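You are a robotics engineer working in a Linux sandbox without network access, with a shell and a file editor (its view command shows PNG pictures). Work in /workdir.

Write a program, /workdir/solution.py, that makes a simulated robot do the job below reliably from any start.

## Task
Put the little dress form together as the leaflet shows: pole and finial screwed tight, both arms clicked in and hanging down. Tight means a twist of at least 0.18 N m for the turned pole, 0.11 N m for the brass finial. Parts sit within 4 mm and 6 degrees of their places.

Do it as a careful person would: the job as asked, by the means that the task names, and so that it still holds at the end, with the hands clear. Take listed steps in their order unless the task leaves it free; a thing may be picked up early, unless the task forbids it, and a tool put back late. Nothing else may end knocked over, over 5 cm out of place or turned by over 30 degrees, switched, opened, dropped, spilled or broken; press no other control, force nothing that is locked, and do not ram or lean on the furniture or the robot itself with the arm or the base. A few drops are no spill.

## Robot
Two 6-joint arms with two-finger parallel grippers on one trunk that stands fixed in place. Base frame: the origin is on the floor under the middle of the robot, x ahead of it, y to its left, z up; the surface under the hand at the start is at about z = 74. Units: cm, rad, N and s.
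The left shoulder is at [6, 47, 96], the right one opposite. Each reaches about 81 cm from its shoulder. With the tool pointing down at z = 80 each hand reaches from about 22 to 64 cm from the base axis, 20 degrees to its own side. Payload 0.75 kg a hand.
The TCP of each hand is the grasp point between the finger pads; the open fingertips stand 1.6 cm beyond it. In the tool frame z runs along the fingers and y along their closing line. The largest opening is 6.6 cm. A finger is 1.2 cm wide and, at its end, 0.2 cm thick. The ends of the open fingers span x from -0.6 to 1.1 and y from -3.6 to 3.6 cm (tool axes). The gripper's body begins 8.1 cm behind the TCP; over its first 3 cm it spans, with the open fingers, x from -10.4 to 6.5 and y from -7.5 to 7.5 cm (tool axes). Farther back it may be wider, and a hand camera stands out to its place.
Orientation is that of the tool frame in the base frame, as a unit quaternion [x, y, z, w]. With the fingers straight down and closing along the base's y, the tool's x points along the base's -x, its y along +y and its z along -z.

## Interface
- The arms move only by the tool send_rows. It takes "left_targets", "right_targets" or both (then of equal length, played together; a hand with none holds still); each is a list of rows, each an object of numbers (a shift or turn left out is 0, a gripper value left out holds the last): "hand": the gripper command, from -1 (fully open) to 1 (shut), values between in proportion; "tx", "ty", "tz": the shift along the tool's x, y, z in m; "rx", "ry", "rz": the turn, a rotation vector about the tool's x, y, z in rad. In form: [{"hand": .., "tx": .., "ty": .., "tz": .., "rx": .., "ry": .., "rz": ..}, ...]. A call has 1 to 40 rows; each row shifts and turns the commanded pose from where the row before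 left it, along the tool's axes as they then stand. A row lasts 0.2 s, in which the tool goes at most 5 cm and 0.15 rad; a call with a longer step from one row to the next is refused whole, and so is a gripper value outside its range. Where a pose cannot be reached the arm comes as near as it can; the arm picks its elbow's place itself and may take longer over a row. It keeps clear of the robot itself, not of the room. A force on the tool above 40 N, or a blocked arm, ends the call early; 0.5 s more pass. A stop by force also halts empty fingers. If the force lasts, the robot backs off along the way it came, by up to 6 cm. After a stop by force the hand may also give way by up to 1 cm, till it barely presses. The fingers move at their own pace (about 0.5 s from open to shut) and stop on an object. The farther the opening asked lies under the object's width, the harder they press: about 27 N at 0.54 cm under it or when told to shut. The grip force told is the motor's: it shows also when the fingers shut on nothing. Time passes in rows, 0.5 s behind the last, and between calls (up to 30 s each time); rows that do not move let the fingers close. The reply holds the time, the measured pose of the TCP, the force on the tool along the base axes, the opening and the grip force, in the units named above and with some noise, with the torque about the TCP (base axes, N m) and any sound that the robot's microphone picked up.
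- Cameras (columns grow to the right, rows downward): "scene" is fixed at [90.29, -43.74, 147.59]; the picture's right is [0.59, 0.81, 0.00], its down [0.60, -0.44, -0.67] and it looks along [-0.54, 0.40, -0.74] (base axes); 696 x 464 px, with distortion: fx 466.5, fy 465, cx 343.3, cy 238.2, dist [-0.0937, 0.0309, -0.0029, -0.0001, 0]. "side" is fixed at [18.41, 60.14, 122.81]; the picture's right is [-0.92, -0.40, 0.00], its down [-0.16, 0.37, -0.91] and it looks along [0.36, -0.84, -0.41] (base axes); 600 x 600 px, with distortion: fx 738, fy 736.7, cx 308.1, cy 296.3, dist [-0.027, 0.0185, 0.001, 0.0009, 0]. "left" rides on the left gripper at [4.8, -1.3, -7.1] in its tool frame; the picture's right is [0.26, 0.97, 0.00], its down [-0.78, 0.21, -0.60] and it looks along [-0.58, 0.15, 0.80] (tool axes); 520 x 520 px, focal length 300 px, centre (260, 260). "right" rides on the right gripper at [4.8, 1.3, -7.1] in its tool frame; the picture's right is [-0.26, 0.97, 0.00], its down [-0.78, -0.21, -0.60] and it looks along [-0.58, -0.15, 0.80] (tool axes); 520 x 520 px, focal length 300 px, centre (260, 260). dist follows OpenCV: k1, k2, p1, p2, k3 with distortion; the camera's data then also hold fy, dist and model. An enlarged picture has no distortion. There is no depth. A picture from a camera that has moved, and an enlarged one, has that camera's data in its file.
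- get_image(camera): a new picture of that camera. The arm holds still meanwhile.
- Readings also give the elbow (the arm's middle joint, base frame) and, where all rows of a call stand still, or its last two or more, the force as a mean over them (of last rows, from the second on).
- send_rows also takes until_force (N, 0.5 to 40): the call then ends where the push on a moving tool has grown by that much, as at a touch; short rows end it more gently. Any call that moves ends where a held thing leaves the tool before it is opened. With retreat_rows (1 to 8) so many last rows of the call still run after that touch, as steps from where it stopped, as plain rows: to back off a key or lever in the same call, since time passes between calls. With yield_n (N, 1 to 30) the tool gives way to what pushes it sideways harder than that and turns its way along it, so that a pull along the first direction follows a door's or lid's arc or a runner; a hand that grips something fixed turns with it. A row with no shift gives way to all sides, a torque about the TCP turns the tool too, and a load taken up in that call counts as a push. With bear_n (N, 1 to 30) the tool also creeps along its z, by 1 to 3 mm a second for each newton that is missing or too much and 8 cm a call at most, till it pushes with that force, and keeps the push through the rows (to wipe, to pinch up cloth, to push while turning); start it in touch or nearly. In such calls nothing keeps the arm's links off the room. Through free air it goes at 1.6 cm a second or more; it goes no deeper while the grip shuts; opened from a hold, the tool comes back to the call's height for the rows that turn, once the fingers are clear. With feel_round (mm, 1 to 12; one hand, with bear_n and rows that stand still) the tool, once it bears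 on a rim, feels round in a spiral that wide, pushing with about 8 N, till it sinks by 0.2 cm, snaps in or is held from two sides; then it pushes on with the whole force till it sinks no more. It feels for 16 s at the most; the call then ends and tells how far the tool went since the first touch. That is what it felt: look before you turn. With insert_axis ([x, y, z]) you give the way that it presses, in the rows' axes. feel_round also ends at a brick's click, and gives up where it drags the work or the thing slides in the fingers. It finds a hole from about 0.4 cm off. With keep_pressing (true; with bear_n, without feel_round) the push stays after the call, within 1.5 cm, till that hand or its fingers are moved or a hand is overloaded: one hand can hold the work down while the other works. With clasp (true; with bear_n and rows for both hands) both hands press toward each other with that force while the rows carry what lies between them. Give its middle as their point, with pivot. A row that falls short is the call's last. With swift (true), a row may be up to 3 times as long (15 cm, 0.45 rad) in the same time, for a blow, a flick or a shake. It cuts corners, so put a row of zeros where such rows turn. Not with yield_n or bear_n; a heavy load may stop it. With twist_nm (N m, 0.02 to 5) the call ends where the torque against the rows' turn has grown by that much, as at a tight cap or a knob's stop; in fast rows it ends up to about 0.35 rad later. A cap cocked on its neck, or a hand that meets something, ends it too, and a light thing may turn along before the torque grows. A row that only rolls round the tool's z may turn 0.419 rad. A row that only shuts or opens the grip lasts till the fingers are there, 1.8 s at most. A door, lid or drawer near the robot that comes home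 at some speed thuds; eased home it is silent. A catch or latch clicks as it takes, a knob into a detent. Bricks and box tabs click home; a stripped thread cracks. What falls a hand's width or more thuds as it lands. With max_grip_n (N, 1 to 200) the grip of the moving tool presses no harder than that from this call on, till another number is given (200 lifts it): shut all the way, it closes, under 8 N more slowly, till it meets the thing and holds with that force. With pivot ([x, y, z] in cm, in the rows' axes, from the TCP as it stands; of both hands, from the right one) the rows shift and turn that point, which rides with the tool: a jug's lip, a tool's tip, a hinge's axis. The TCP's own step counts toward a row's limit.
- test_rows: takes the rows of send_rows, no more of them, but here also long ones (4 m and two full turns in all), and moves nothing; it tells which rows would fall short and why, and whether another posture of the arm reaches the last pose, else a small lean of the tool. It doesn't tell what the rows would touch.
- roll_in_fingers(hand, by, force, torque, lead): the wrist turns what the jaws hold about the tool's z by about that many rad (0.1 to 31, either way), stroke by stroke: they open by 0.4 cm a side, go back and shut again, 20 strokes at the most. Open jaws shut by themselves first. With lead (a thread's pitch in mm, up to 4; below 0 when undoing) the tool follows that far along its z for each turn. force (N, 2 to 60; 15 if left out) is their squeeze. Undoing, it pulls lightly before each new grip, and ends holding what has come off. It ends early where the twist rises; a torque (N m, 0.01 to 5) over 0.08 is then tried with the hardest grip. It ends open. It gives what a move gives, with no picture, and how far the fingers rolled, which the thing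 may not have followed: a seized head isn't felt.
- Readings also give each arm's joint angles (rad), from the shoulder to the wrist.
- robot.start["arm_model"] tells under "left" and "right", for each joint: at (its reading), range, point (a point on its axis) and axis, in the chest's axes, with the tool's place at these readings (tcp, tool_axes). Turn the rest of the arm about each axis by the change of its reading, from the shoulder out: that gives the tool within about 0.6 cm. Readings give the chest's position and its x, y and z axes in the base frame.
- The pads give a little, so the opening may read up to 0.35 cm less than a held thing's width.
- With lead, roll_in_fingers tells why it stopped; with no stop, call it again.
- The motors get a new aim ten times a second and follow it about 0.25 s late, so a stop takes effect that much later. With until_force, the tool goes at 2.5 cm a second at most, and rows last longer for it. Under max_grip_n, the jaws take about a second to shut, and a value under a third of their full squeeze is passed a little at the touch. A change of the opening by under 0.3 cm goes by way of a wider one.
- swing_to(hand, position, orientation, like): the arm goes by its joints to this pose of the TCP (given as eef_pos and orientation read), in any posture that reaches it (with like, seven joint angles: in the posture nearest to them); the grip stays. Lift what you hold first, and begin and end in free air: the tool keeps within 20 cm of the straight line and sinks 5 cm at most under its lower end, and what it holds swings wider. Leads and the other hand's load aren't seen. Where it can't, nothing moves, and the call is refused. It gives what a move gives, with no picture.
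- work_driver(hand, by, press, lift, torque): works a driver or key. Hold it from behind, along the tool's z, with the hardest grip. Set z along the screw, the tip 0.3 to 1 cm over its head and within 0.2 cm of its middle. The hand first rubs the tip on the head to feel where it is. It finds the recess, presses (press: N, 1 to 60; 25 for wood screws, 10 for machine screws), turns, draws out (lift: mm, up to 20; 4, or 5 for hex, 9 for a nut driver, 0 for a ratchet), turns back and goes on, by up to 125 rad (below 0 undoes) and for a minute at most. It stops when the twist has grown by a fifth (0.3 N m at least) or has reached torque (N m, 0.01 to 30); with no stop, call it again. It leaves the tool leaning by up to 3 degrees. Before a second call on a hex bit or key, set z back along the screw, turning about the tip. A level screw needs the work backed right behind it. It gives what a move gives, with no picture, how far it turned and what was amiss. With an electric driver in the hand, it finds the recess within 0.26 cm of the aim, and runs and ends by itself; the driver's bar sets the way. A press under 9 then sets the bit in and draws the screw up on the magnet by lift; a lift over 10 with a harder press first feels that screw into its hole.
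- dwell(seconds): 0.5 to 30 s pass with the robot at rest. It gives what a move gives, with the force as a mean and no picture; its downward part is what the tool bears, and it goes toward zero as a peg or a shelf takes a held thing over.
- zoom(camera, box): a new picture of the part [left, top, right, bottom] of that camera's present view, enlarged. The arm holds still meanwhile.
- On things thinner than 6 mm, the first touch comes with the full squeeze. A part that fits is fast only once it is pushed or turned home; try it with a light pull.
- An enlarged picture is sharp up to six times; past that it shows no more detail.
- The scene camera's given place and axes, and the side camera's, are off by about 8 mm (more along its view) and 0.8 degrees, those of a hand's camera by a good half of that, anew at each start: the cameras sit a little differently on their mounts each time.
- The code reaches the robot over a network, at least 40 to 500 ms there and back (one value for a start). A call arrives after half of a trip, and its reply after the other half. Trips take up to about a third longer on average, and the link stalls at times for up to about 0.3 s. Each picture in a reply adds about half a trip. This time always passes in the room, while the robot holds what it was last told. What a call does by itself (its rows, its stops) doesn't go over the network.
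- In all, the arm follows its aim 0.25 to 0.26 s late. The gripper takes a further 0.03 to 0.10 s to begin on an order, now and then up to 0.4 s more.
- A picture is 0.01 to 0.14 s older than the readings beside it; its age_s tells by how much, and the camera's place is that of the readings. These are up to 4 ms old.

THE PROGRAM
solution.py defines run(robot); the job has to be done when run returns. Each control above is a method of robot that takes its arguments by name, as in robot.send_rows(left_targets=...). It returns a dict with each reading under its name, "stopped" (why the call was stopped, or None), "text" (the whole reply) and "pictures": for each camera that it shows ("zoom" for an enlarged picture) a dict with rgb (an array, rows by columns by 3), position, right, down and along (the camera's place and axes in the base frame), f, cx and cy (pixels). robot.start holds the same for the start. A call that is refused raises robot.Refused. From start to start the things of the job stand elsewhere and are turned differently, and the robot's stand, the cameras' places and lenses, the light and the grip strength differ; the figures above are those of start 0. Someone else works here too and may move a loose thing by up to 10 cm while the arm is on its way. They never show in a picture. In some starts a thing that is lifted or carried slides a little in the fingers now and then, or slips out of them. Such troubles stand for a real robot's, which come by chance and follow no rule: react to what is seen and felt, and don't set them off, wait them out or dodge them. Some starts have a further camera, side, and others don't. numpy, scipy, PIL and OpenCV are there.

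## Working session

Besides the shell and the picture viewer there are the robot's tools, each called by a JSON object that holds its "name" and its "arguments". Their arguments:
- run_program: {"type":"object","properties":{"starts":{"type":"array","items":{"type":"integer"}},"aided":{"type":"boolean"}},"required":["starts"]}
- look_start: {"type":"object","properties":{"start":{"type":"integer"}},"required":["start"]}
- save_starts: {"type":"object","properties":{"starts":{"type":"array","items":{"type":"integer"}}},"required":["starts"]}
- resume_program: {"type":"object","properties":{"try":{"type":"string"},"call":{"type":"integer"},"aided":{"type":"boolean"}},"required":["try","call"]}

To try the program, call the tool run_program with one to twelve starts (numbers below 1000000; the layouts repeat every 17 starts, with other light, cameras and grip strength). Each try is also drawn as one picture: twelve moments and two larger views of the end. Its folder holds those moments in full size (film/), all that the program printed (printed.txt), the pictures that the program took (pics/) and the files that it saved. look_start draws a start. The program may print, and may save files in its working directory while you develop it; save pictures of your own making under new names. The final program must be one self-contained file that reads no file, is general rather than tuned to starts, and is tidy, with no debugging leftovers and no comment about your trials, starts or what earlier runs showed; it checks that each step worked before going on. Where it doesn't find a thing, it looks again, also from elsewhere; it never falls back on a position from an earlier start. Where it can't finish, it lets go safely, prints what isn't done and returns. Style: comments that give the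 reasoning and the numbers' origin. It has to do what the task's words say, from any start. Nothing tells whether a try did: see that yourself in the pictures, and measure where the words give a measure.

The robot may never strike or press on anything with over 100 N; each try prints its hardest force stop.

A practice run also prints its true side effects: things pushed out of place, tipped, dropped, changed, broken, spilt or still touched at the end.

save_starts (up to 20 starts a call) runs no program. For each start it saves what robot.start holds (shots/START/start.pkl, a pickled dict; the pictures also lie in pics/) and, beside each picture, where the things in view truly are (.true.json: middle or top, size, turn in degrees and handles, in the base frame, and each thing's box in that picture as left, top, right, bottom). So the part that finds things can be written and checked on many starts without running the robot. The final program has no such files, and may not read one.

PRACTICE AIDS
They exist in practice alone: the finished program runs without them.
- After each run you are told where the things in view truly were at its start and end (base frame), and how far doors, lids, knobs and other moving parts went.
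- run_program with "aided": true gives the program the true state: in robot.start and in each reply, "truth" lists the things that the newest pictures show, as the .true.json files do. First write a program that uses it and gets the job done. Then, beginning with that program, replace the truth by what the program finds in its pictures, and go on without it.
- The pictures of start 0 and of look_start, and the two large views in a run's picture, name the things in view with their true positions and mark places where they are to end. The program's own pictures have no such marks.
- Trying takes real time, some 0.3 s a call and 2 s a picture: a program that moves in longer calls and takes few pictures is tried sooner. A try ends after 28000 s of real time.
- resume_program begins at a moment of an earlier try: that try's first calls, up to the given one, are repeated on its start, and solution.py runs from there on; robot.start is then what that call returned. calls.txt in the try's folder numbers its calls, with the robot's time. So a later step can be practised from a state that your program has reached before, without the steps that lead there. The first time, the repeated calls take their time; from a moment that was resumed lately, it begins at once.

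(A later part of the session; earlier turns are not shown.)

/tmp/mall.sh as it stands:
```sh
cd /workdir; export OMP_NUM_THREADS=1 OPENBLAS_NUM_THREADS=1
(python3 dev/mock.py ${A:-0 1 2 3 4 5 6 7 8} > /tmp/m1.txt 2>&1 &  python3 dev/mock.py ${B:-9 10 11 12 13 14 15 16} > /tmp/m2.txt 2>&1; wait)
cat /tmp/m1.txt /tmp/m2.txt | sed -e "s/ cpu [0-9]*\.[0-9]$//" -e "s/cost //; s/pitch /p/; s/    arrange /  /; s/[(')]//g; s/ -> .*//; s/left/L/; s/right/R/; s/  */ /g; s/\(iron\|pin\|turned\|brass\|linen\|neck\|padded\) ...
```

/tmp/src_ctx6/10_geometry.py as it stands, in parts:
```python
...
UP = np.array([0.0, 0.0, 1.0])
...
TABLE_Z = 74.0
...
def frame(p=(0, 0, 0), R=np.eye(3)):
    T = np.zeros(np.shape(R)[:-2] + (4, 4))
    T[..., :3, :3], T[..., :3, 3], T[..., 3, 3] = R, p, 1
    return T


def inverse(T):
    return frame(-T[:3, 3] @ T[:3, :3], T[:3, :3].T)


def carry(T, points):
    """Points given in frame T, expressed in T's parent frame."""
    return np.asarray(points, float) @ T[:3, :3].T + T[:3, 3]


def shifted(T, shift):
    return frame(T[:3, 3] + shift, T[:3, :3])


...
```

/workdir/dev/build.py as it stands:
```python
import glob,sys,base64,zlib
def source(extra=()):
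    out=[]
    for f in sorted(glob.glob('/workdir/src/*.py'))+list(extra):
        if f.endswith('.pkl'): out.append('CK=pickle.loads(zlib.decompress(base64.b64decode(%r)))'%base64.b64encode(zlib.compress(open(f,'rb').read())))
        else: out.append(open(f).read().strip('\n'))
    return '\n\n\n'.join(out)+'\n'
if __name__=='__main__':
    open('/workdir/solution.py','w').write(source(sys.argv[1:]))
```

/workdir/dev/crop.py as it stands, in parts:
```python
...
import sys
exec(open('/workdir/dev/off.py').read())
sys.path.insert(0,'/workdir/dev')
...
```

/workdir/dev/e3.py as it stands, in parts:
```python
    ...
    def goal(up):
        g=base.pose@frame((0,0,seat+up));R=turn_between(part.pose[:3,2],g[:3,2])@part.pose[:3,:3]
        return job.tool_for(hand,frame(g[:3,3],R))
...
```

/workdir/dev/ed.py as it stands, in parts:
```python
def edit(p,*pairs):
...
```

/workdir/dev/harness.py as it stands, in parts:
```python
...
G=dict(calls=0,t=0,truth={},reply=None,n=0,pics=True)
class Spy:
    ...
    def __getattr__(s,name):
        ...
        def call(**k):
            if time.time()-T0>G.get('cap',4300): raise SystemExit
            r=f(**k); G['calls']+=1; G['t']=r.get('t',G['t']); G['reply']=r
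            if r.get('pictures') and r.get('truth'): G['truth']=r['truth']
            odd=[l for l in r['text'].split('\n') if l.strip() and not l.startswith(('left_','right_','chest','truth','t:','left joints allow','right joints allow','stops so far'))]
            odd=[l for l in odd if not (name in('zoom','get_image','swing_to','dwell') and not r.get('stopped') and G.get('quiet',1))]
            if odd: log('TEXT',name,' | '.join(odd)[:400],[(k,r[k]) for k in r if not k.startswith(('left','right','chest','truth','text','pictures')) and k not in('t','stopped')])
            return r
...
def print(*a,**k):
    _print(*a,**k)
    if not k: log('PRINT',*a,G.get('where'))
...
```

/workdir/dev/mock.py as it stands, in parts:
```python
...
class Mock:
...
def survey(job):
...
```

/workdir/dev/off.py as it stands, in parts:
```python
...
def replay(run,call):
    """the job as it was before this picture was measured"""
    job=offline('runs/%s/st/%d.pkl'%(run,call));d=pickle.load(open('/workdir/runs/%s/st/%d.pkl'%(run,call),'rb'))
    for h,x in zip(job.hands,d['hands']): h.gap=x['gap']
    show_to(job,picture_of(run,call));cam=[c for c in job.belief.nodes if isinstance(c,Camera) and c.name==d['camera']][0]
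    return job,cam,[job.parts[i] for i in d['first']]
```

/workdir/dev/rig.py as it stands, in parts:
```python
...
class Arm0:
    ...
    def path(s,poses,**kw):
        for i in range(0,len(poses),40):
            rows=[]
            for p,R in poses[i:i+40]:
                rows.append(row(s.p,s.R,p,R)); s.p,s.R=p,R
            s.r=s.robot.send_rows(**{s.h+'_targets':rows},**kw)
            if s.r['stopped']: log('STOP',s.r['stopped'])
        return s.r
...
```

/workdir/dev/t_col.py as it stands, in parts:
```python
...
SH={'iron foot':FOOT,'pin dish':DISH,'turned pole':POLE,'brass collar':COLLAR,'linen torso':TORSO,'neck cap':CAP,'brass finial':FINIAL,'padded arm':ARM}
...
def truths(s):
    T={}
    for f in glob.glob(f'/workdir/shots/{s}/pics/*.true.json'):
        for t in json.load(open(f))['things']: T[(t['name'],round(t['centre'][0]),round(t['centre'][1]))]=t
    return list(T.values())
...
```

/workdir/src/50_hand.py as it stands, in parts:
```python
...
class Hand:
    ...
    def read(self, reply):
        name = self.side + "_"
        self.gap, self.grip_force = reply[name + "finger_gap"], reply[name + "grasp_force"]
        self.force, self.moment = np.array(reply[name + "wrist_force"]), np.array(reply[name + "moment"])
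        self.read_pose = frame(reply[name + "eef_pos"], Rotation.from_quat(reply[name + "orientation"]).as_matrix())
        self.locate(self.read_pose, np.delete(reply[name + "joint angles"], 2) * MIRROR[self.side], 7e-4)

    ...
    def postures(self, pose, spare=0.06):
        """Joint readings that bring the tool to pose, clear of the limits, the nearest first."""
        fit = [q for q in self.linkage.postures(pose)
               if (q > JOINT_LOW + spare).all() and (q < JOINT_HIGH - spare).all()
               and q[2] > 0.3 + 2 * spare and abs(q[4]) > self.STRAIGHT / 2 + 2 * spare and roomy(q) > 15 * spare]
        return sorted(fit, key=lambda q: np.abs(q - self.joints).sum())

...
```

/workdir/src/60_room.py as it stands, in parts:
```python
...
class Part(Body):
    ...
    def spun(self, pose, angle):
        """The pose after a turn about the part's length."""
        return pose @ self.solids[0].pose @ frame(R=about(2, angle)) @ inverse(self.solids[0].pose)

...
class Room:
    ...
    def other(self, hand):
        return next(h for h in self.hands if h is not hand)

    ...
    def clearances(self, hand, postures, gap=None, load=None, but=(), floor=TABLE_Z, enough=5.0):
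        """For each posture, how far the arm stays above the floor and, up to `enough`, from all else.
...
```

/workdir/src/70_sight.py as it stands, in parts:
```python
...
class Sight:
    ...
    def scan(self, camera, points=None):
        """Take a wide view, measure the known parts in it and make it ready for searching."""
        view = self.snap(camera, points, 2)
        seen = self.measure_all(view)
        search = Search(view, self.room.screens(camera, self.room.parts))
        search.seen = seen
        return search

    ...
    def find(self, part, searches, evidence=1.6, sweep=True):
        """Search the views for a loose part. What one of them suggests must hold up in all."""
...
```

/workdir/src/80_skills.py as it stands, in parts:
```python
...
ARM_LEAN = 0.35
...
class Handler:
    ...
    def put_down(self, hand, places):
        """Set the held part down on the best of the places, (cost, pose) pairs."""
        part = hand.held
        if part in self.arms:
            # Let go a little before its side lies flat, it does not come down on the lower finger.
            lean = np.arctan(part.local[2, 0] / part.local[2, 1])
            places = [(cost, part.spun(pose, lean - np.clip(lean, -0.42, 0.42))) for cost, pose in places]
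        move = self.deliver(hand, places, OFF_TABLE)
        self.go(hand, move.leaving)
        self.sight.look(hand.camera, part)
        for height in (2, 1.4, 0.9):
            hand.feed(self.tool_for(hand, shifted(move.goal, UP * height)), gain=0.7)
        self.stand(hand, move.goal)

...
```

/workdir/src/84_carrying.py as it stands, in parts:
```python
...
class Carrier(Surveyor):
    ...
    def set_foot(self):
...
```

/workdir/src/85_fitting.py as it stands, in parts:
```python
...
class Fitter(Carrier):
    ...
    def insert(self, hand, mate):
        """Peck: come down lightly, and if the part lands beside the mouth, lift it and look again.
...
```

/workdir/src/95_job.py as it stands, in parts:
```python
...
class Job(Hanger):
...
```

```bash
cd /workdir; cat > /tmp/t1.py <<'EOF'
import sys
sys.argv=['x']+sys.argv[1:]
src=open('/workdir/dev/mock.py').read().split("if __name__=='__main__':")[0]
exec(src)
_pd=Handler.put_down
def pd(s,hand,places):
    try: return _pd(s,hand,places)
    except Trouble:
        p=hand.held;print('local',p.local.round(2));goal=places[0][1];print('goal',goal.round(2))
        for d in (0,.1,-.1,.17,-.17):
            tool=p.spun(goal,d)@inverse(p.local);print(d,'tool z',tool[:3,2].round(2),'y',tool[:3,1].round(2),[q.round(2) for q in hand.postures(tool)],[len(hand.postures(t,.05)) for t in (tool@frame((0,0,-4)),shifted(tool,UP*3))],[s.room.clearances(hand,q,g,[],[p,s.room.other(hand)],TABLE_Z-1.5,2).T.round(2) for q in hand.postures(tool) for g in(2.7,3.7)])
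        raise
Handler.put_down=pd
for st in (11,12):
    r=Mock(pickle.load(open(f'/workdir/shots/{st}/start.pkl','rb')));r.T=truths(st)
    if len([t for t in r.T if t['name'] in SH])<9: r.T=truths(int(st)+17)
    job=r.job=Job(r);job.survey()
    try: job.set_foot()
    except Trouble as e: print(e)
EOF
python3 /tmp/t1.py 2>&1 | cut -c1-260
```

```text
    plan_work ('left', array([35., 14., 74.]), ['neck cap']) cpu 0.0
    shift ('neck cap', 'left cost 0.8 pitch 0 -> [50. 27. 74.]') cpu 0.2
    arrange ('padded arm', 'right cost 0.9 pitch 89 -> [ 34.   9. 100.]') cpu 0.0
local [[ 0.24 -0.3   0.93  5.37]
 [ 0.86  0.5  -0.06  1.17]
 [-0.44  0.81  0.37  2.8 ]
 [ 0.    0.    0.    1.  ]]
goal [[-0.62 -0.02 -0.78 40.02]
 [ 0.78 -0.01 -0.62 -3.69]
 [ 0.   -1.    0.02 74.99]
 [ 0.    0.    0.    1.  ]]
0 tool z [-0.03 -0.59 -0.81] y [-0.5   0.71 -0.5 ] [array([-0.73,  0.98,  1.14,  2.4 , -0.75,  2.39]), array([-0.73,  0.98,  1.14, -0.74,  0.75, -0.75])] [2, 2] [array([[ 1.37, -0.6 ]]), array([[ 1.13, -0.6 ]]), array([[ 1.37, -0.6 ]]), array([[ 1.13, -0.6 ]])
0.1 tool z [ 0.01 -0.65 -0.76] y [-0.47  0.67 -0.58] [array([-0.73,  0.95,  1.25,  2.21, -0.64,  2.61]), array([-0.73,  0.95,  1.25, -0.93,  0.64, -0.53])] [2, 2] [array([[ 1.28, -1.4 ]]), array([[ 0.99, -1.4 ]]), array([[ 1.28, -1.4 ]]), array([[ 0.99, -1.4 ]
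-0.1 tool z [-0.08 -0.52 -0.85] y [-0.52  0.75 -0.41] [array([-0.74,  1.03,  1.01,  2.54, -0.88,  2.21]), array([-0.74,  1.03,  1.01, -0.61,  0.88, -0.93])] [2, 2] [array([[1.48, 0.5 ]]), array([[1.28, 0.5 ]]), array([[1.48, 0.5 ]]), array([[1.28, 0.5 ]])]
0.17 tool z [ 0.04 -0.7  -0.72] y [-0.45  0.63 -0.64] [array([-0.72,  0.93,  1.31,  2.04, -0.59,  2.8 ]), array([-0.72,  0.93,  1.31, -1.1 ,  0.59, -0.35])] [2, 2] [array([[ 1.22, -1.9 ]]), array([[ 0.9, -1.9]]), array([[ 1.22, -1.9 ]]), array([[ 0.9, -1.9]])]
-0.17 tool z [-0.12 -0.47 -0.88] y [-0.53  0.77 -0.34] [array([-0.75,  1.07,  0.89,  2.61, -0.99,  2.11]), array([-0.75,  1.07,  0.89, -0.53,  0.99, -1.03])] [2, 2] [array([[1.56, 1.48]]), array([[1.39, 1.48]]), array([[1.56, 1.48]]), array([[1.39, 1.48]])]
the left arm cannot set the padded arm down as it holds it
    plan_work ('left', array([33., 12., 74.]), ['brass collar']) cpu 0.0
    shift ('brass collar', 'left cost 0.6 pitch 0 -> [46. 27. 74.]') cpu 0.4
    shift ('padded arm', 'right cost 0.9 pitch 99 -> [ 38. -23.  75.]') cpu 0.3
    arrange ('padded arm', 'right cost 0.7 pitch 89 -> [ 32.   7. 100.]') cpu 3.8
local [[-0.24  0.3  -0.92 -5.38]
 [-0.86 -0.5   0.06 -1.15]
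 [-0.44  0.81  0.38  2.75]
 [ 0.    0.    0.    1.  ]]
goal [[  0.78  -0.01  -0.62  43.31]
 [  0.62   0.02   0.78 -11.02]
 [  0.    -1.     0.02  74.99]
 [  0.     0.     0.     1.  ]]
0 tool z [-0.59  0.03 -0.81] y [-0.71 -0.5   0.5 ] [] [0, 0] []
0.1 tool z [-0.65 -0.01 -0.76] y [-0.67 -0.47  0.58] [] [0, 0] []
-0.1 tool z [-0.52  0.08 -0.85] y [-0.75 -0.52  0.41] [array([ 0.52,  1.15,  0.75,  0.34,  1.68, -1.62]), array([ 0.52,  1.15,  0.75, -2.8 , -1.68,  1.53])] [0, 2] [array([[1.42, 2.  ]]), array([[1.21, 2.  ]]), array([[1.42, 2.  ]]), array([[1.21, 2.  ]])]
0.17 tool z [-0.7  -0.04 -0.72] y [-0.63 -0.45  0.64] [] [0, 0] []
-0.17 tool z [-0.47  0.12 -0.87] y [-0.77 -0.53  0.34] [array([ 0.52,  1.07,  0.9 ,  0.34,  1.56, -1.66]), array([ 0.52,  1.07,  0.9 , -2.8 , -1.56,  1.48])] [2, 2] [array([[1.5, 2. ]]), array([[1.32, 2.  ]]), array([[1.5, 2. ]]), array([[1.32, 2.  ]])]
the right arm cannot set the padded arm down as it holds it
```

```bash
cd /workdir; python3 - <<'EOF'
import sys; sys.path.insert(0,'/workdir/dev')
from ed import edit
edit('src/80_skills.py',("""            places = [(cost, part.spun(pose, lean - np.clip(lean, -0.42, 0.42))) for cost, pose in places]
""","""            places = [(cost + 5 * (0.42 - most), part.spun(pose, lean - np.clip(lean, -most, most)))
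                      for cost, pose in places for most in (0.42, ARM_LEAN)]
"""))
EOF
cat > /tmp/t2.py <<'EOF'
exec(open('/workdir/dev/off.py').read())
G['pics']=False
def log(*a): pass
run='040_start52';searches=[]
for c in (323,324,326,328,331,333):
    job,cam,first=replay(run,c);searches.append(job.sight.scan(cam))
arm=[a for a in job.arms if not a.known];print(len(arm));arm=arm[0];arm.lost=True
_j=Sight.judge
def j(s,part,pose,se):
    r=_j(s,part,pose,se)
    if np.linalg.norm(carry(pose,part.middle)[:2]-[30.1,-.9])<3: print(len(se),carry(r[3],part.middle).round(1),'peg',r[3][:3,0].round(2),np.round(r[:3],2))
    return r
Sight.judge=j
for s in searches: s.refresh=lambda:None
print(job.sight.find(arm,searches[::-1]),arm.centre,arm.pose[:3,0])
EOF
python3 /tmp/t2.py 2>&1 | tail -40
```

```text
1
1 [30.2 -0.6 74.9] peg [ 1.   -0.07 -0.  ] [0.68 0.77 0.51]
1 [29.1 -1.  74.9] peg [-0.99  0.11 -0.  ] [0.78 0.63 0.39]
1 [29.2 -2.6 74.9] peg [-0.99  0.15 -0.  ] [0.71 0.53 0.35]
1 [31.   0.9 74.9] peg [ 1.   -0.07 -0.  ] [0.9  0.6  0.31]
1 [29.5  0.9 74.9] peg [-1.   -0.01 -0.  ] [0.94 0.6  0.34]
1 [30.4 -0.6 74.9] peg [ 1.    0.02 -0.  ] [0.88 0.65 0.5 ]
1 [29.9  1.5 74.9] peg [ 0.99  0.12 -0.  ] [0.76 0.55 0.37]
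1 [30.5 -2.1 74.9] peg [ 1.    0.05 -0.  ] [0.95 0.65 0.38]
1 [31.  -0.2 74.9] peg [ 1.   -0.08 -0.  ] [1.   0.54 0.37]
1 [29.3  0.6 74.9] peg [-0.98  0.17 -0.  ] [1.   0.52 0.41]
1 [29.2 -0.6 74.9] peg [-0.99  0.13 -0.  ] [1.   0.58 0.46]
1 [31.2  0.5 74.9] peg [ 1.  -0.1 -0. ] [1.   0.5  0.35]
6 [31.  -0.6 74.9] peg [ 0.99 -0.16 -0.  ] [3.26 0.57 0.45]
6 [30.3 -0.7 75.5] peg [ 0.5  -0.06  0.86] [3.68 0.75 0.56]
6 [30.1 -0.6 75.5] peg [-0.5  -0.01  0.87] [3.8  0.54 0.3 ]
6 [29.3 -0.7 74.9] peg [-1.   -0.06  0.  ] [3.85 0.62 0.31]
6 [29.3 -0.9 74.9] peg [-1.    0.09 -0.  ] [3.18 0.66 0.42]
6 [29.7 -0.8 75.5] peg [-0.5   0.05  0.86] [4.07 0.63 0.33]
6 [30.3 -0.9 75.5] peg [0.5  0.06 0.87] [3.58 0.64 0.39]
6 [30.6 -1.  74.9] peg [1.   0.05 0.  ] [3.76 0.66 0.4 ]
6 [29.7  0.7 74.9] peg [-1.   -0.02 -0.  ] [3.08 0.59 0.35]
6 [30.2  0.4 75.5] peg [-0.5  -0.    0.86] [3.05 0.61 0.28]
6 [30.7  0.8 75.5] peg [0.49 0.1  0.87] [2.92 0.57 0.32]
6 [31.   0.9 74.9] peg [0.98 0.18 0.  ] [3.09 0.57 0.3 ]
6 [30.5 -0.6 75.5] peg [ 0.5  -0.06  0.86] [3.69 0.75 0.58]
6 [29.4 -0.8 74.9] peg [-1.    0.07 -0.  ] [3.14 0.66 0.42]
6 [30.6 -1.  74.9] peg [1.   0.05 0.  ] [3.75 0.65 0.4 ]
True [30.481 -0.647 75.478] [ 0.499 -0.064  0.864]
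```

```bash
cd /workdir; A="11" B="12" bash /tmp/mall.sh; sed -i "s/G.get('cap',4300)/G.get('cap',5400)/" dev/harness.py; python3 dev/build.py dev/harness.py
```

```text
S 11;  L, [35., 14., 74.], [cap]; shift cap L 0.8 p0; arm R 0.9 p89; shift arm L 3.3 p111; arm R 0.7 p89; foot L 0.0 p0; shift foot L 0.0 p0; dish L 0.4 p0; pole L 0.0 p0; collar L 1.9 p40; arm R 0.9 p89; arm R 0.7 p89; torso L 0.1 p10; cap L 0.4 p10; finial L 1.1 p30; arm R 0.9 p89; arm R 0.7 p89; end t 848 calls 368 pics 117 cpu 23;
S 12;  L, [33., 12., 74.], [collar]; shift collar L 0.6 p0; shift arm R 0.9 p99; arm R 0.7 p89; shift arm R 2.0 p111; arm R 0.9 p89; foot L 0.0 p0; shift foot L 0.0 p0; dish L 0.3 p0; pole L 0.0 p0; collar L 0.0 p0; arm R 0.7 p89; arm R 0.9 p89; torso L 0.2 p20; cap L 0.6 p20; finial L 0.5 p10; arm R 0.7 p89; arm R 0.9 p89; end t 877 calls 389 pics 123 cpu 27;
```

{"name": "run_program", "arguments": {"starts": [59,61,80,64,65,66,67,71], "aided": true}}

```text
start 59: the program ran to its end; ended at 642 s after 289 calls; force stops 0; side effects: none; picture: runs/042_start59/film.png
truly, at the start (base frame, cm): iron foot middle [40.8, 0.0, 76.0], turned -77.0 degrees; pin dish middle [53.0, 11.3, 74.7], turned -101.0 degrees; brass collar middle [60.4, -19.9, 74.7], turned -170.0 degrees; linen torso middle [32.9, -23.5, 84.9], turned 159.0 degrees; neck cap middle [60.3, -14.5, 74.5], turned 111.0 degrees; padded arm middle [48.5, -24.0, 74.9], turned -19.0 degrees; padded arm middle [43.4, -13.4, 74.9], turned -175.0 degrees; turned pole middle [55.1, -2.7, 80.3], turned -68.0 degrees; brass finial middle [43.0, 12.4, 75.8], turned -66.0 degrees; full bobbin middle [50.5, 19.7, 74.6], turned -90.0 degrees; full bobbin middle [50.5, 25.0, 74.6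], turned -90.0 degrees; cotton reel middle [56.5, 19.7, 76.2], turned -90.0 degrees; cotton reel middle [56.5, 25.0, 76.2], turned -90.0 degrees; full bobbin middle [50.5, 30.3, 74.6], turned -90.0 degrees; cotton reel middle [56.5, 30.3, 76.2], turned -90.0 degrees; full bobbin middle [50.5, 35.6, 74.6], turned -90.0 degrees
truly, at the end (base frame, cm): iron foot middle [31.6, 12.8, 76.0], turned -63.0 degrees; pin dish middle [49.3, 13.0, 74.7], turned -103.0 degrees; brass collar middle [60.4, -19.9, 74.7], turned -170.0 degrees; linen torso middle [32.9, -23.5, 84.9], turned 159.0 degrees; neck cap middle [60.3, -14.5, 74.5], turned 111.0 degrees; padded arm middle [48.5, -24.0, 74.9], turned -19.0 degrees; padded arm middle [43.4, -13.4, 74.9], turned -175.0 degrees; turned pole middle [55.1, -2.7, 80.3], turned -68.0 degrees; brass finial middle [43.0, 12.4, 75.8], turned -66.0 degrees; full bobbin middle [50.5, 40.9, 74.6], turned -90.0 degrees; full bobbin middle [50.5, 35.6, 74.6], turned -90.0 degrees; satin ribbon reel middle [52.0, -54.2, 77.1], turned 155.0 degrees; full bobbin middle [50.5, 30.3, 74.6], turned -90.0 degrees; cotton reel middle [56.5, 40.9, 76.2], turned -90.0 degrees; cotton reel middle [56.5, 35.6, 76.2], turned -90.0 degrees; full bobbin middle [50.5, 25.0, 74.6], turned -90.0 degrees
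Step 2, the pin dish: the pin dish is not where it was.
Step 2, the pin dish: the pin dish is not where it was.
Step 2, the pin dish: the pin dish is not where it was.
Step 2, the pin dish: the pin dish is not where it was.
Step 2, the pin dish: the pin dish is not where it was.
Not done: 2, the pin dish; 3, the pole, screwed tight; 4, the collar; 5, the torso; 6, the neck cap; 7, the finial, screwed tight; 8, the first padded arm; 8, the second padded arm; a last look

start 61: the program ran to its end; ended at 2304 s after 1271 calls; force stops 0; side effects: none; picture: runs/042_start61/film.png
truly, at the start (base frame, cm): iron foot middle [44.0, 2.9, 76.0], turned -97.0 degrees; pin dish middle [45.0, 26.6, 74.7], turned -88.0 degrees; brass collar middle [33.4, -9.2, 74.7], turned 143.0 degrees; linen torso middle [38.1, 17.2, 84.9], turned 98.0 degrees; neck cap middle [29.4, 2.4, 74.5], turned -48.0 degrees; padded arm middle [43.8, -16.4, 74.9], turned 3.0 degrees; padded arm middle [48.7, -9.1, 74.9], turned 173.0 degrees; turned pole middle [53.0, 14.8, 80.3], turned -106.0 degrees; brass finial middle [53.7, 0.5, 75.8], turned 29.0 degrees; satin ribbon reel middle [52.0, -44.2, 77.1], turned 155.0 degrees; satin ribbon reel middle [52.0, -48.6, 77.1], turned 155.0 degrees; satin ribbon reel middle [62.0, -44.2, 77.1], turned 155.0 degrees; satin ribbon reel middle [52.0, -53.0, 77.1], turned 154.0 degrees; satin ribbon reel middle [62.0, -48.6, 77.1], turned 155.0 degrees; reel rest middle [52.0, -53.0, 75.0], turned -90.0 degrees; leaflet middle [68.6, 2.2, 87.3], turned -92.0 degrees
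truly, at the end (base frame, cm): iron foot middle [35.7, 14.0, 76.0], turned -84.0 degrees; pin dish middle [35.6, 14.0, 76.9], turned -28.0 degrees; brass collar middle [35.6, 14.0, 83.7], turned 166.0 degrees; linen torso middle [35.7, 14.0, 95.3], turned -130.0 degrees; neck cap middle [35.7, 14.0, 104.9], turned 32.0 degrees; padded arm middle [39.5, 18.5, 93.5], turned 140.0 degrees; padded arm middle [38.1, -13.2, 75.4], turned 98.0 degrees; turned pole middle [35.7, 14.0, 82.9], turned -102.0 degrees; brass finial middle [35.6, 14.0, 107.2], turned -75.0 degrees; satin ribbon reel middle [52.0, -44.2, 77.1], turned 155.0 degrees; satin ribbon reel middle [52.0, -48.6, 77.1], turned 155.0 degrees; full bobbin middle [50.5, 40.3, 74.6], turned -90.0 degrees; full bobbin middle [50.5, 35.0, 74.6], turned -90.0 degrees; full bobbin middle [50.5, 45.6, 74.6], turned -90.0 degrees; full bobbin middle [50.5, 29.7, 74.6], turned -90.0 degrees; satin ribbon reel middle [52.0, -53.0, 77.1], turned 154.0 degrees
Step 8, the second padded arm: the padded arm does not click in.
Step 8, the second padded arm: the padded arm is not seen at the shoulder.
Step 8, the second padded arm: the padded arm is not seen at the shoulder.
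Step 8, the second padded arm: the padded arm is not seen at the shoulder.
Step 8, the second padded arm: the padded arm is not seen at the shoulder.
Not done: 8, the second padded arm; a last look

start 80: the program ran to its end; ended at 400 s after 132 calls; force stops 0; side effects: df arm right is still touched; picture: runs/042_start80/film.png
truly, at the start (base frame, cm): iron foot middle [40.6, 7.5, 76.0], turned -88.0 degrees; pin dish middle [35.9, 24.2, 74.7], turned 142.0 degrees; brass collar middle [30.0, 6.2, 74.7], turned -167.0 degrees; linen torso middle [34.8, -9.3, 85.0], turned -102.0 degrees; neck cap middle [54.8, 5.5, 74.5], turned 180.0 degrees; padded arm middle [56.1, -10.4, 74.9], turned 17.0 degrees; padded arm middle [54.2, -2.0, 74.9], turned -176.0 degrees; turned pole middle [42.1, 16.9, 80.3], turned -93.0 degrees; brass finial middle [51.6, 12.2, 75.8], turned 63.0 degrees; full bobbin middle [50.5, 34.7, 74.6], turned -90.0 degrees; cotton reel middle [56.5, 34.7, 76.2], turned -90.0 degrees; full bobbin middle [50.5, 40.0, 74.6], turned -90.0 degrees; cotton reel middle [56.5, 40.0, 76.2], turned -90.0 degrees; full bobbin middle [50.5, 45.3, 74.6], turned -90.0 degrees; cotton reel middle [56.5, 45.3, 76.2], turned -90.0 degrees; full bobbin middle [50.5, 50.6, 74.6], turned -90.0 degrees
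truly, at the end (base frame, cm): iron foot middle [40.6, 7.5, 76.0], turned -88.0 degrees; pin dish middle [35.9, 24.2, 74.7], turned 142.0 degrees; brass collar middle [45.9, 27.2, 74.7], turned -167.0 degrees; linen torso middle [34.8, -9.3, 85.0], turned -102.0 degrees; neck cap middle [54.8, 5.5, 74.5], turned 180.0 degrees; padded arm middle [54.0, -7.6, 74.9], turned -31.0 degrees; padded arm middle [32.8, 40.2, 108.0], turned 128.0 degrees; turned pole middle [42.1, 16.9, 80.3], turned -93.0 degrees; brass finial middle [51.6, 12.2, 75.8], turned 63.0 degrees; satin ribbon reel middle [52.0, -39.2, 77.1], turned 155.0 degrees; satin ribbon reel middle [52.0, -43.6, 77.1], turned 155.0 degrees; satin ribbon reel middle [52.0, -48.0, 77.1], turned 154.0 degrees; full bobbin middle [50.5, 40.0, 74.6], turned -90.0 degrees; full bobbin middle [50.5, 34.7, 74.6], turned -90.0 degrees; full bobbin middle [50.5, 45.3, 74.6], turned -90.0 degrees; reel rest middle [52.0, -48.0, 75.0], turned -90.0 degrees
Step 1, the iron foot: no free way for the left arm.
Step 1, the iron foot: no free way for the left arm.
Step 1, the iron foot: no free way for the left arm.
Step 1, the iron foot: no free way for the left arm.
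Step 1, the iron foot: no free way for the left arm.
While letting go: no free way for the left arm.
Not done: 1, the iron foot; 2, the pin dish; 3, the pole, screwed tight; 4, the collar; 5, the torso; 6, the neck cap; 7, the finial, screwed tight; 8, the first padded arm; 8, the second padded arm; a last look

start 64: the program ran to its end; ended at 1571 s after 792 calls; force stops 0; side effects: none; picture: runs/042_start64/film.png
truly, at the start (base frame, cm): iron foot middle [39.5, -5.8, 76.0], turned -110.0 degrees; pin dish middle [31.4, 11.1, 74.7], turned -113.0 degrees; brass collar middle [42.9, 16.0, 74.7], turned 24.0 degrees; linen torso middle [31.8, -21.9, 85.0], turned -113.0 degrees; neck cap middle [51.0, -2.9, 74.5], turned -163.0 degrees; padded arm middle [52.5, -24.0, 74.9], turned -20.0 degrees; padded arm middle [49.1, -16.1, 74.9], turned -180.0 degrees; turned pole middle [52.6, -9.5, 80.3], turned -113.0 degrees; brass finial middle [46.2, 7.8, 75.8], turned 1.0 degrees; full bobbin middle [50.5, 19.7, 74.6], turned -90.0 degrees; full bobbin middle [50.5, 25.0, 74.6], turned -90.0 degrees; cotton reel middle [56.5, 19.7, 76.2], turned -90.0 degrees; cotton reel middle [56.5, 25.0, 76.2], turned -90.0 degrees; full bobbin middle [50.5, 30.3, 74.6], turned -90.0 degrees; cotton reel middle [56.5, 30.3, 76.2], turned -90.0 degrees; full bobbin middle [50.5, 35.6, 74.6], turned -90.0 degrees
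truly, at the end (base frame, cm): iron foot middle [33.5, 13.6, 76.0], turned -82.0 degrees; pin dish middle [33.5, 13.6, 76.9], turned -119.0 degrees; brass collar middle [33.5, 13.6, 83.7], turned 5.0 degrees; linen torso middle [33.5, 13.6, 95.3], turned 44.0 degrees; neck cap middle [33.5, 13.7, 104.9], turned -71.0 degrees; padded arm middle [37.8, 17.8, 93.5], turned 134.0 degrees; padded arm middle [29.2, 9.6, 93.5], turned -46.0 degrees; turned pole middle [33.5, 13.6, 82.9], turned -61.0 degrees; brass finial middle [33.5, 13.6, 107.2], turned -168.0 degrees; full bobbin middle [50.5, 35.6, 74.6], turned -90.0 degrees; full bobbin middle [50.5, 40.9, 74.6], turned -90.0 degrees; full bobbin middle [50.5, 30.3, 74.6], turned -90.0 degrees; satin ribbon reel middle [52.0, -54.2, 77.1], turned 155.0 degrees; cotton reel middle [56.5, 35.6, 76.2], turned -90.0 degrees; cotton reel middle [56.5, 40.9, 76.2], turned -90.0 degrees; full bobbin middle [50.5, 25.0, 74.6], turned -90.0 degrees
Step 4, the collar: the left arm was stopped: stopped in row 10 (left hand): the held thing left the tool; the commanded pose is now the measured one.
Step 6, the neck cap: the neck cap is not where it was.
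The dress form is together.

start 65: the program ran to its end; ended at 1340 s after 752 calls; force stops 0; side effects: none; picture: runs/042_start65/film.png
truly, at the start (base frame, cm): iron foot middle [40.7, 7.3, 76.0], turned 83.0 degrees; pin dish middle [48.0, 22.3, 74.7], turned 173.0 degrees; brass collar middle [28.2, -3.9, 74.7], turned 83.0 degrees; linen torso middle [30.7, -17.9, 84.9], turned -100.0 degrees; neck cap middle [28.8, 11.5, 74.5], turned 166.0 degrees; padded arm middle [47.2, -13.2, 74.9], turned 2.0 degrees; padded arm middle [46.2, -4.2, 74.9], turned 179.0 degrees; turned pole middle [56.9, 9.3, 80.3], turned -111.0 degrees; brass finial middle [59.7, -14.4, 75.8], turned -2.0 degrees; full bobbin middle [50.5, 29.7, 74.6], turned -90.0 degrees; cotton reel middle [56.5, 29.7, 76.2], turned -90.0 degrees; full bobbin middle [50.5, 35.0, 74.6], turned -90.0 degrees; cotton reel middle [56.5, 35.0, 76.2], turned -90.0 degrees; full bobbin middle [50.5, 40.3, 74.6], turned -90.0 degrees; cotton reel middle [56.5, 40.3, 76.2], turned -90.0 degrees; full bobbin middle [50.5, 45.6, 74.6], turned -90.0 degrees
truly, at the end (base frame, cm): iron foot middle [37.5, 16.0, 76.0], turned -23.0 degrees; pin dish middle [37.6, 16.0, 76.9], turned 85.0 degrees; brass collar middle [37.5, 16.1, 83.7], turned 72.0 degrees; linen torso middle [37.5, 16.0, 95.3], turned 90.0 degrees; neck cap middle [37.5, 16.0, 104.9], turned -174.0 degrees; padded arm middle [37.4, 10.1, 93.5], turned 0.0 degrees; padded arm middle [37.4, 22.0, 93.5], turned -180.0 degrees; turned pole middle [37.5, 16.0, 82.9], turned 118.0 degrees; brass finial middle [37.5, 16.0, 107.2], turned -173.0 degrees; satin ribbon reel middle [52.0, -44.2, 77.1], turned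 155.0 degrees; satin ribbon reel middle [52.0, -48.6, 77.1], turned 155.0 degrees; full bobbin middle [50.5, 40.3, 74.6], turned -90.0 degrees; full bobbin middle [50.5, 35.0, 74.6], turned -90.0 degrees; full bobbin middle [50.5, 45.6, 74.6], turned -90.0 degrees; full bobbin middle [50.5, 29.7, 74.6], turned -90.0 degrees; satin ribbon reel middle [52.0, -53.0, 77.1], turned 154.0 degrees
Step 1, the iron foot: the right arm cannot set the padded arm down as it holds it.
Step 7, the finial, screwed tight: the left hand has no room to turn.
The dress form is together.

start 66: the program ran to its end; ended at 1166 s after 660 calls; force stops 0; side effects: none; picture: runs/042_start66/film.png
truly, at the start (base frame, cm): iron foot middle [46.6, -10.4, 76.0], turned -82.0 degrees; pin dish middle [57.6, 5.9, 74.7], turned 5.0 degrees; brass collar middle [43.5, 11.4, 74.7], turned -159.0 degrees; linen torso middle [38.1, -29.6, 84.9], turned -96.0 degrees; neck cap middle [32.2, 1.5, 74.5], turned 80.0 degrees; padded arm middle [55.6, -29.1, 74.9], turned 20.0 degrees; padded arm middle [50.6, -20.9, 74.9], turned 179.0 degrees; turned pole middle [55.8, -13.9, 80.3], turned -92.0 degrees; brass finial middle [33.9, -13.7, 75.8], turned 130.0 degrees; full bobbin middle [55.5, 14.7, 74.6], turned -90.0 degrees; full bobbin middle [55.5, 20.0, 74.6], turned -90.0 degrees; cotton reel middle [61.5, 14.7, 76.2], turned -90.0 degrees; full bobbin middle [55.5, 25.3, 74.6], turned -90.0 degrees; cotton reel middle [61.5, 20.0, 76.2], turned -90.0 degrees; cotton reel middle [61.5, 25.3, 76.2], turned -90.0 degrees; full bobbin middle [55.5, 30.6, 74.6], turned -90.0 degrees
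truly, at the end (base frame, cm): iron foot middle [35.3, 15.5, 76.0], turned -48.0 degrees; pin dish middle [35.3, 15.6, 76.9], turned 176.0 degrees; brass collar middle [35.3, 15.5, 83.7], turned 152.0 degrees; linen torso middle [35.4, 15.6, 95.3], turned -90.0 degrees; neck cap middle [35.3, 15.6, 104.9], turned -14.0 degrees; padded arm middle [35.5, 9.6, 93.5], turned 0.0 degrees; padded arm middle [35.4, 21.5, 93.5], turned -180.0 degrees; turned pole middle [35.3, 15.5, 82.9], turned -13.0 degrees; brass finial middle [35.4, 15.6, 107.2], turned 20.0 degrees; full bobbin middle [55.5, 35.9, 74.6], turned -90.0 degrees; full bobbin middle [55.5, 30.6, 74.6], turned -90.0 degrees; full bobbin middle [55.5, 25.3, 74.6], turned -90.0 degrees; cotton reel middle [61.5, 35.9, 76.2], turned -90.0 degrees; cotton reel middle [61.5, 30.6, 76.2], turned -90.0 degrees
The dress form is together.

start 67: the program ran to its end; ended at 1494 s after 773 calls; force stops 0; side effects: none; picture: runs/042_start67/film.png
truly, at the start (base frame, cm): iron foot middle [43.5, -3.0, 76.0], turned -90.0 degrees; pin dish middle [57.5, 7.7, 74.7], turned -81.0 degrees; brass collar middle [45.3, 18.5, 74.7], turned 18.0 degrees; linen torso middle [34.5, -17.3, 85.0], turned -60.0 degrees; neck cap middle [46.5, 6.1, 74.5], turned 102.0 degrees; padded arm middle [56.4, -17.9, 74.9], turned 4.0 degrees; padded arm middle [49.1, -11.1, 74.9], turned -180.0 degrees; turned pole middle [57.3, -3.1, 80.3], turned -73.0 degrees; brass finial middle [38.1, 18.1, 75.8], turned 120.0 degrees; full bobbin middle [50.5, 24.7, 74.6], turned -90.0 degrees; full bobbin middle [50.5, 30.0, 74.6], turned -90.0 degrees; cotton reel middle [56.5, 24.7, 76.2], turned -90.0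 degrees
truly, at the end (base frame, cm): iron foot middle [30.8, 11.6, 76.0], turned -67.0 degrees; pin dish middle [30.9, 11.6, 76.9], turned -91.0 degrees; brass collar middle [30.8, 11.6, 83.7], turned -13.0 degrees; linen torso middle [30.8, 11.6, 95.3], turned 74.0 degrees; neck cap middle [30.8, 11.6, 104.9], turned -139.0 degrees; padded arm middle [29.2, 5.9, 93.5], turned -16.0 degrees; padded arm middle [32.4, 17.4, 93.5], turned 164.0 degrees; turned pole middle [30.8, 11.6, 82.9], turned -132.0 degrees; brass finial middle [30.9, 11.6, 107.2], turned 55.0 degrees; satin ribbon reel middle [52.0, -49.2, 77.1], turned 155.0 degrees; full bobbin middle [50.5, 40.6, 74.6], turned -90.0 degrees; full bobbin middle [50.5, 35.3, 74.6], turned -90.0 degrees; full bobbin middle [50.5, 45.9, 74.6], turned -90.0 degrees; full bobbin middle [50.5, 30.0, 74.6], turned -90.0 degrees; satin ribbon reel middle [52.0, -53.6, 77.1], turned 155.0 degrees; cotton reel middle [56.5, 40.6, 76.2], turned -90.0 degrees
Step 3, the pole, screwed tight: the turned pole is not seen over the iron foot.
The dress form is together.

start 71: the program ran to its end; ended at 1860 s after 628 calls; force stops 0; side effects: none; picture: runs/042_start71/film.png
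truly, at the start (base frame, cm): iron foot middle [38.4, 17.1, 76.0], turned 107.0 degrees; pin dish middle [31.9, -0.8, 74.7], turned 126.0 degrees; brass collar middle [39.4, -3.8, 74.7], turned 83.0 degrees; linen torso middle [29.4, -18.6, 85.0], turned -91.0 degrees; neck cap middle [52.0, 1.6, 74.5], turned 96.0 degrees; padded arm middle [44.6, -19.6, 74.9], turned -2.0 degrees; padded arm middle [49.3, -12.1, 74.9], turned -174.0 degrees; turned pole middle [58.4, -0.7, 80.3], turned -78.0 degrees; brass finial middle [61.7, -19.9, 75.8], turned 77.0 degrees; full bobbin middle [50.5, 24.7, 74.6], turned -90.0 degrees; full bobbin middle [50.5, 30.0, 74.6], turned -90.0 degrees; cotton reel middle [56.5, 24.7, 76.2], turned -90.0 degrees
truly, at the end (base frame, cm): iron foot middle [37.4, 18.9, 76.0], turned 132.0 degrees; pin dish middle [37.4, 18.9, 76.9], turned 150.0 degrees; brass collar middle [39.4, -3.8, 74.7], turned 83.0 degrees; linen torso middle [29.4, -18.6, 85.0], turned -91.0 degrees; neck cap middle [52.0, 1.6, 74.5], turned 96.0 degrees; padded arm middle [44.6, -19.6, 74.9], turned -2.0 degrees; padded arm middle [38.7, -8.4, 74.9], turned 8.0 degrees; turned pole middle [37.4, 18.9, 82.9], turned -52.0 degrees; brass finial middle [61.7, -19.9, 75.8], turned 77.0 degrees; satin ribbon reel middle [52.0, -49.2, 77.1], turned 155.0 degrees; full bobbin middle [50.5, 40.6, 74.6], turned -90.0 degrees; full bobbin middle [50.5, 35.3, 74.6], turned -90.0 degrees; full bobbin middle [50.5, 45.9, 74.6], turned -90.0 degrees; satin ribbon reel middle [52.0, -53.6, 77.1], turned 155.0 degrees; full bobbin middle [50.5, 30.0, 74.6], turned -90.0 degrees; cotton reel middle [56.5, 40.6, 76.2], turned -90.0 degrees
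Step 3, the pole, screwed tight: the turned pole is not seen on the iron foot.
Step 3, the pole, screwed tight: the iron foot is nowhere to be seen.
Step 3, the pole, screwed tight: the iron foot is nowhere to be seen.
Step 3, the pole, screwed tight: the iron foot is nowhere to be seen.
Step 3, the pole, screwed tight: the iron foot is nowhere to be seen.
Not done: 3, the pole, screwed tight; 4, the collar; 5, the torso; 6, the neck cap; 7, the finial, screwed tight; 8, the first padded arm; 8, the second padded arm; a last look
```

```bash
cd /workdir; ls runs | tail -20; wc -l src/*; grep PRINT runs/042_*/log.txt | cut -c1-220
```

```text
036_start38
036_start39
036_start43
038_start43
039_start52
039_start54
039_start57
039_start58
039_start62
040_start52
040_start58
041_start52
042_start59
042_start61
042_start64
042_start65
042_start66
042_start67
042_start71
042_start80
    10 src/00_head.py
   133 src/10_geometry.py
   148 src/20_solids.py
    36 src/25_shapes.py
   198 src/30_picture.py
   100 src/35_search.py
   118 src/40_belief.py
   296 src/50_hand.py
   338 src/60_room.py
   240 src/70_sight.py
   324 src/80_skills.py
   108 src/82_survey.py
   207 src/84_carrying.py
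   133 src/85_fitting.py
    91 src/87_screwing.py
   127 src/89_hanging.py
   129 src/95_job.py
  2736 total
runs/042_start59/log.txt:83 PRINT Step 2, the pin dish: the pin dish is not where it was. ['work', 'f', 'put_on', 'mount', 'take', 'close_on']
runs/042_start59/log.txt:118 PRINT Step 2, the pin dish: the pin dish is not where it was. ['put_on', 'mount', 'arrange', 'turn_over', 'close_on']
runs/042_start59/log.txt:171 PRINT Step 2, the pin dish: the pin dish is not where it was. ['put_on', 'mount', 'arrange', 'turn_over', 'close_on']
runs/042_start59/log.txt:219 PRINT Step 2, the pin dish: the pin dish is not where it was. ['put_on', 'mount', 'arrange', 'turn_over', 'close_on']
runs/042_start59/log.txt:266 PRINT Step 2, the pin dish: the pin dish is not where it was. ['put_on', 'mount', 'arrange', 'turn_over', 'close_on']
runs/042_start59/log.txt:289 PRINT Not done: 2, the pin dish; 3, the pole, screwed tight; 4, the collar; 5, the torso; 6, the neck cap; 7, the finial, screwed tight; 8, the first padded arm; 8, the second padded arm; a l
runs/042_start61/log.txt:804 PRINT Step 8, the second padded arm: the padded arm does not click in. ['finish', 'work', 'f', 'add_arms', 'hang', 'plug']
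runs/042_start61/log.txt:874 PRINT Step 8, the second padded arm: the padded arm is not seen at the shoulder. ['run', 'main', 'finish', 'work', 'f', 'add_arms', 'hang']
runs/042_start61/log.txt:991 PRINT Step 8, the second padded arm: the padded arm is not seen at the shoulder. ['finish', 'work', 'f', 'add_arms', 'hang', 'plug']
runs/042_start61/log.txt:1117 PRINT Step 8, the second padded arm: the padded arm is not seen at the shoulder. ['finish', 'work', 'f', 'add_arms', 'hang', 'plug']
runs/042_start61/log.txt:1245 PRINT Step 8, the second padded arm: the padded arm is not seen at the shoulder. ['finish', 'work', 'f', 'add_arms', 'hang', 'plug']
runs/042_start61/log.txt:1271 PRINT Not done: 8, the second padded arm; a last look ['free_hand', 'put_back', 'put_down', 'deliver', 'rate_arrival', 'rate', 'posture']
runs/042_start64/log.txt:289 PRINT Step 4, the collar: the left arm was stopped: stopped in row 10 (left hand): the held thing left the tool; the commanded pose is now the measured one. ['work', 'f', 'put_on', 'mount', '
runs/042_start64/log.txt:445 PRINT Step 6, the neck cap: the neck cap is not where it was. ['work', 'f', 'put_on', 'mount', 'take', 'close_on']
runs/042_start64/log.txt:792 PRINT The dress form is together. ['f', 'add_arms', 'hang', 'deliver', 'rate_arrival', 'rate', 'posture']
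runs/042_start65/log.txt:58 PRINT Step 1, the iron foot: the right arm cannot set the padded arm down as it holds it. ['set_foot', 'lay_arms_ready', 'arrange', 'shift', 'put_down', 'deliver']
runs/042_start65/log.txt:494 PRINT Step 7, the finial, screwed tight: the left hand has no room to turn. ['run', 'main', 'finish', 'work', 'f', 'screw_finial', 'screw', 'sweep']
runs/042_start65/log.txt:752 PRINT The dress form is together. ['run', 'main', 'finish', 'work', 'f', 'screw_finial', 'screw', 'sweep']
runs/042_start66/log.txt:660 PRINT The dress form is together. ['f', 'add_arms', 'hang', 'deliver', 'rate_arrival', 'rate', 'posture']
runs/042_start67/log.txt:181 PRINT Step 3, the pole, screwed tight: the turned pole is not seen over the iron foot. ['run', 'main', 'finish', 'work', 'f', 'screw_pole', 'put_on', 'mount']
runs/042_start67/log.txt:773 PRINT The dress form is together. ['f', 'add_arms', 'hang', 'deliver', 'rate_arrival', 'rate', 'posture']
runs/042_start71/log.txt:339 PRINT Step 3, the pole, screwed tight: the turned pole is not seen on the iron foot. ['main', 'finish', 'work', 'f', 'screw_pole', 'check_screwed', 'confirm']
runs/042_start71/log.txt:411 PRINT Step 3, the pole, screwed tight: the iron foot is nowhere to be seen. ['main', 'finish', 'work', 'recover', 'look_round', 'gather']
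runs/042_start71/log.txt:481 PRINT Step 3, the pole, screwed tight: the iron foot is nowhere to be seen. ['main', 'finish', 'work', 'recover', 'look_round', 'gather']
runs/042_start71/log.txt:551 PRINT Step 3, the pole, screwed tight: the iron foot is nowhere to be seen. ['main', 'finish', 'work', 'recover', 'look_round', 'gather']
runs/042_start71/log.txt:621 PRINT Step 3, the pole, screwed tight: the iron foot is nowhere to be seen. ['main', 'finish', 'work', 'recover', 'look_round', 'gather']
runs/042_start71/log.txt:628 PRINT Not done: 3, the pole, screwed tight; 4, the collar; 5, the torso; 6, the neck cap; 7, the finial, screwed tight; 8, the first padded arm; 8, the second padded arm; a last look ['main',
runs/042_start80/log.txt:117 PRINT Step 1, the iron foot: no free way for the left arm. ['lay_arms_ready', 'arrange', 'shift', 'put_down', 'go', 'plan']
runs/042_start80/log.txt:119 PRINT Step 1, the iron foot: no free way for the left arm. ['recover', 'free_hand', 'put_back', 'put_down', 'go', 'plan']
runs/042_start80/log.txt:121 PRINT Step 1, the iron foot: no free way for the left arm. ['recover', 'free_hand', 'put_back', 'put_down', 'go', 'plan']
runs/042_start80/log.txt:123 PRINT Step 1, the iron foot: no free way for the left arm. ['recover', 'free_hand', 'put_back', 'put_down', 'go', 'plan']
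runs/042_start80/log.txt:125 PRINT Step 1, the iron foot: no free way for the left arm. ['recover', 'free_hand', 'put_back', 'put_down', 'go', 'plan']
runs/042_start80/log.txt:127 PRINT While letting go: no free way for the left arm. ['give_up', 'free_hand', 'put_back', 'put_down', 'go', 'plan']
runs/042_start80/log.txt:132 PRINT Not done: 1, the iron foot; 2, the pin dish; 3, the pole, screwed tight; 4, the collar; 5, the torso; 6, the neck cap; 7, the finial, screwed tight; 8, the first padded arm; 8, the seco
```

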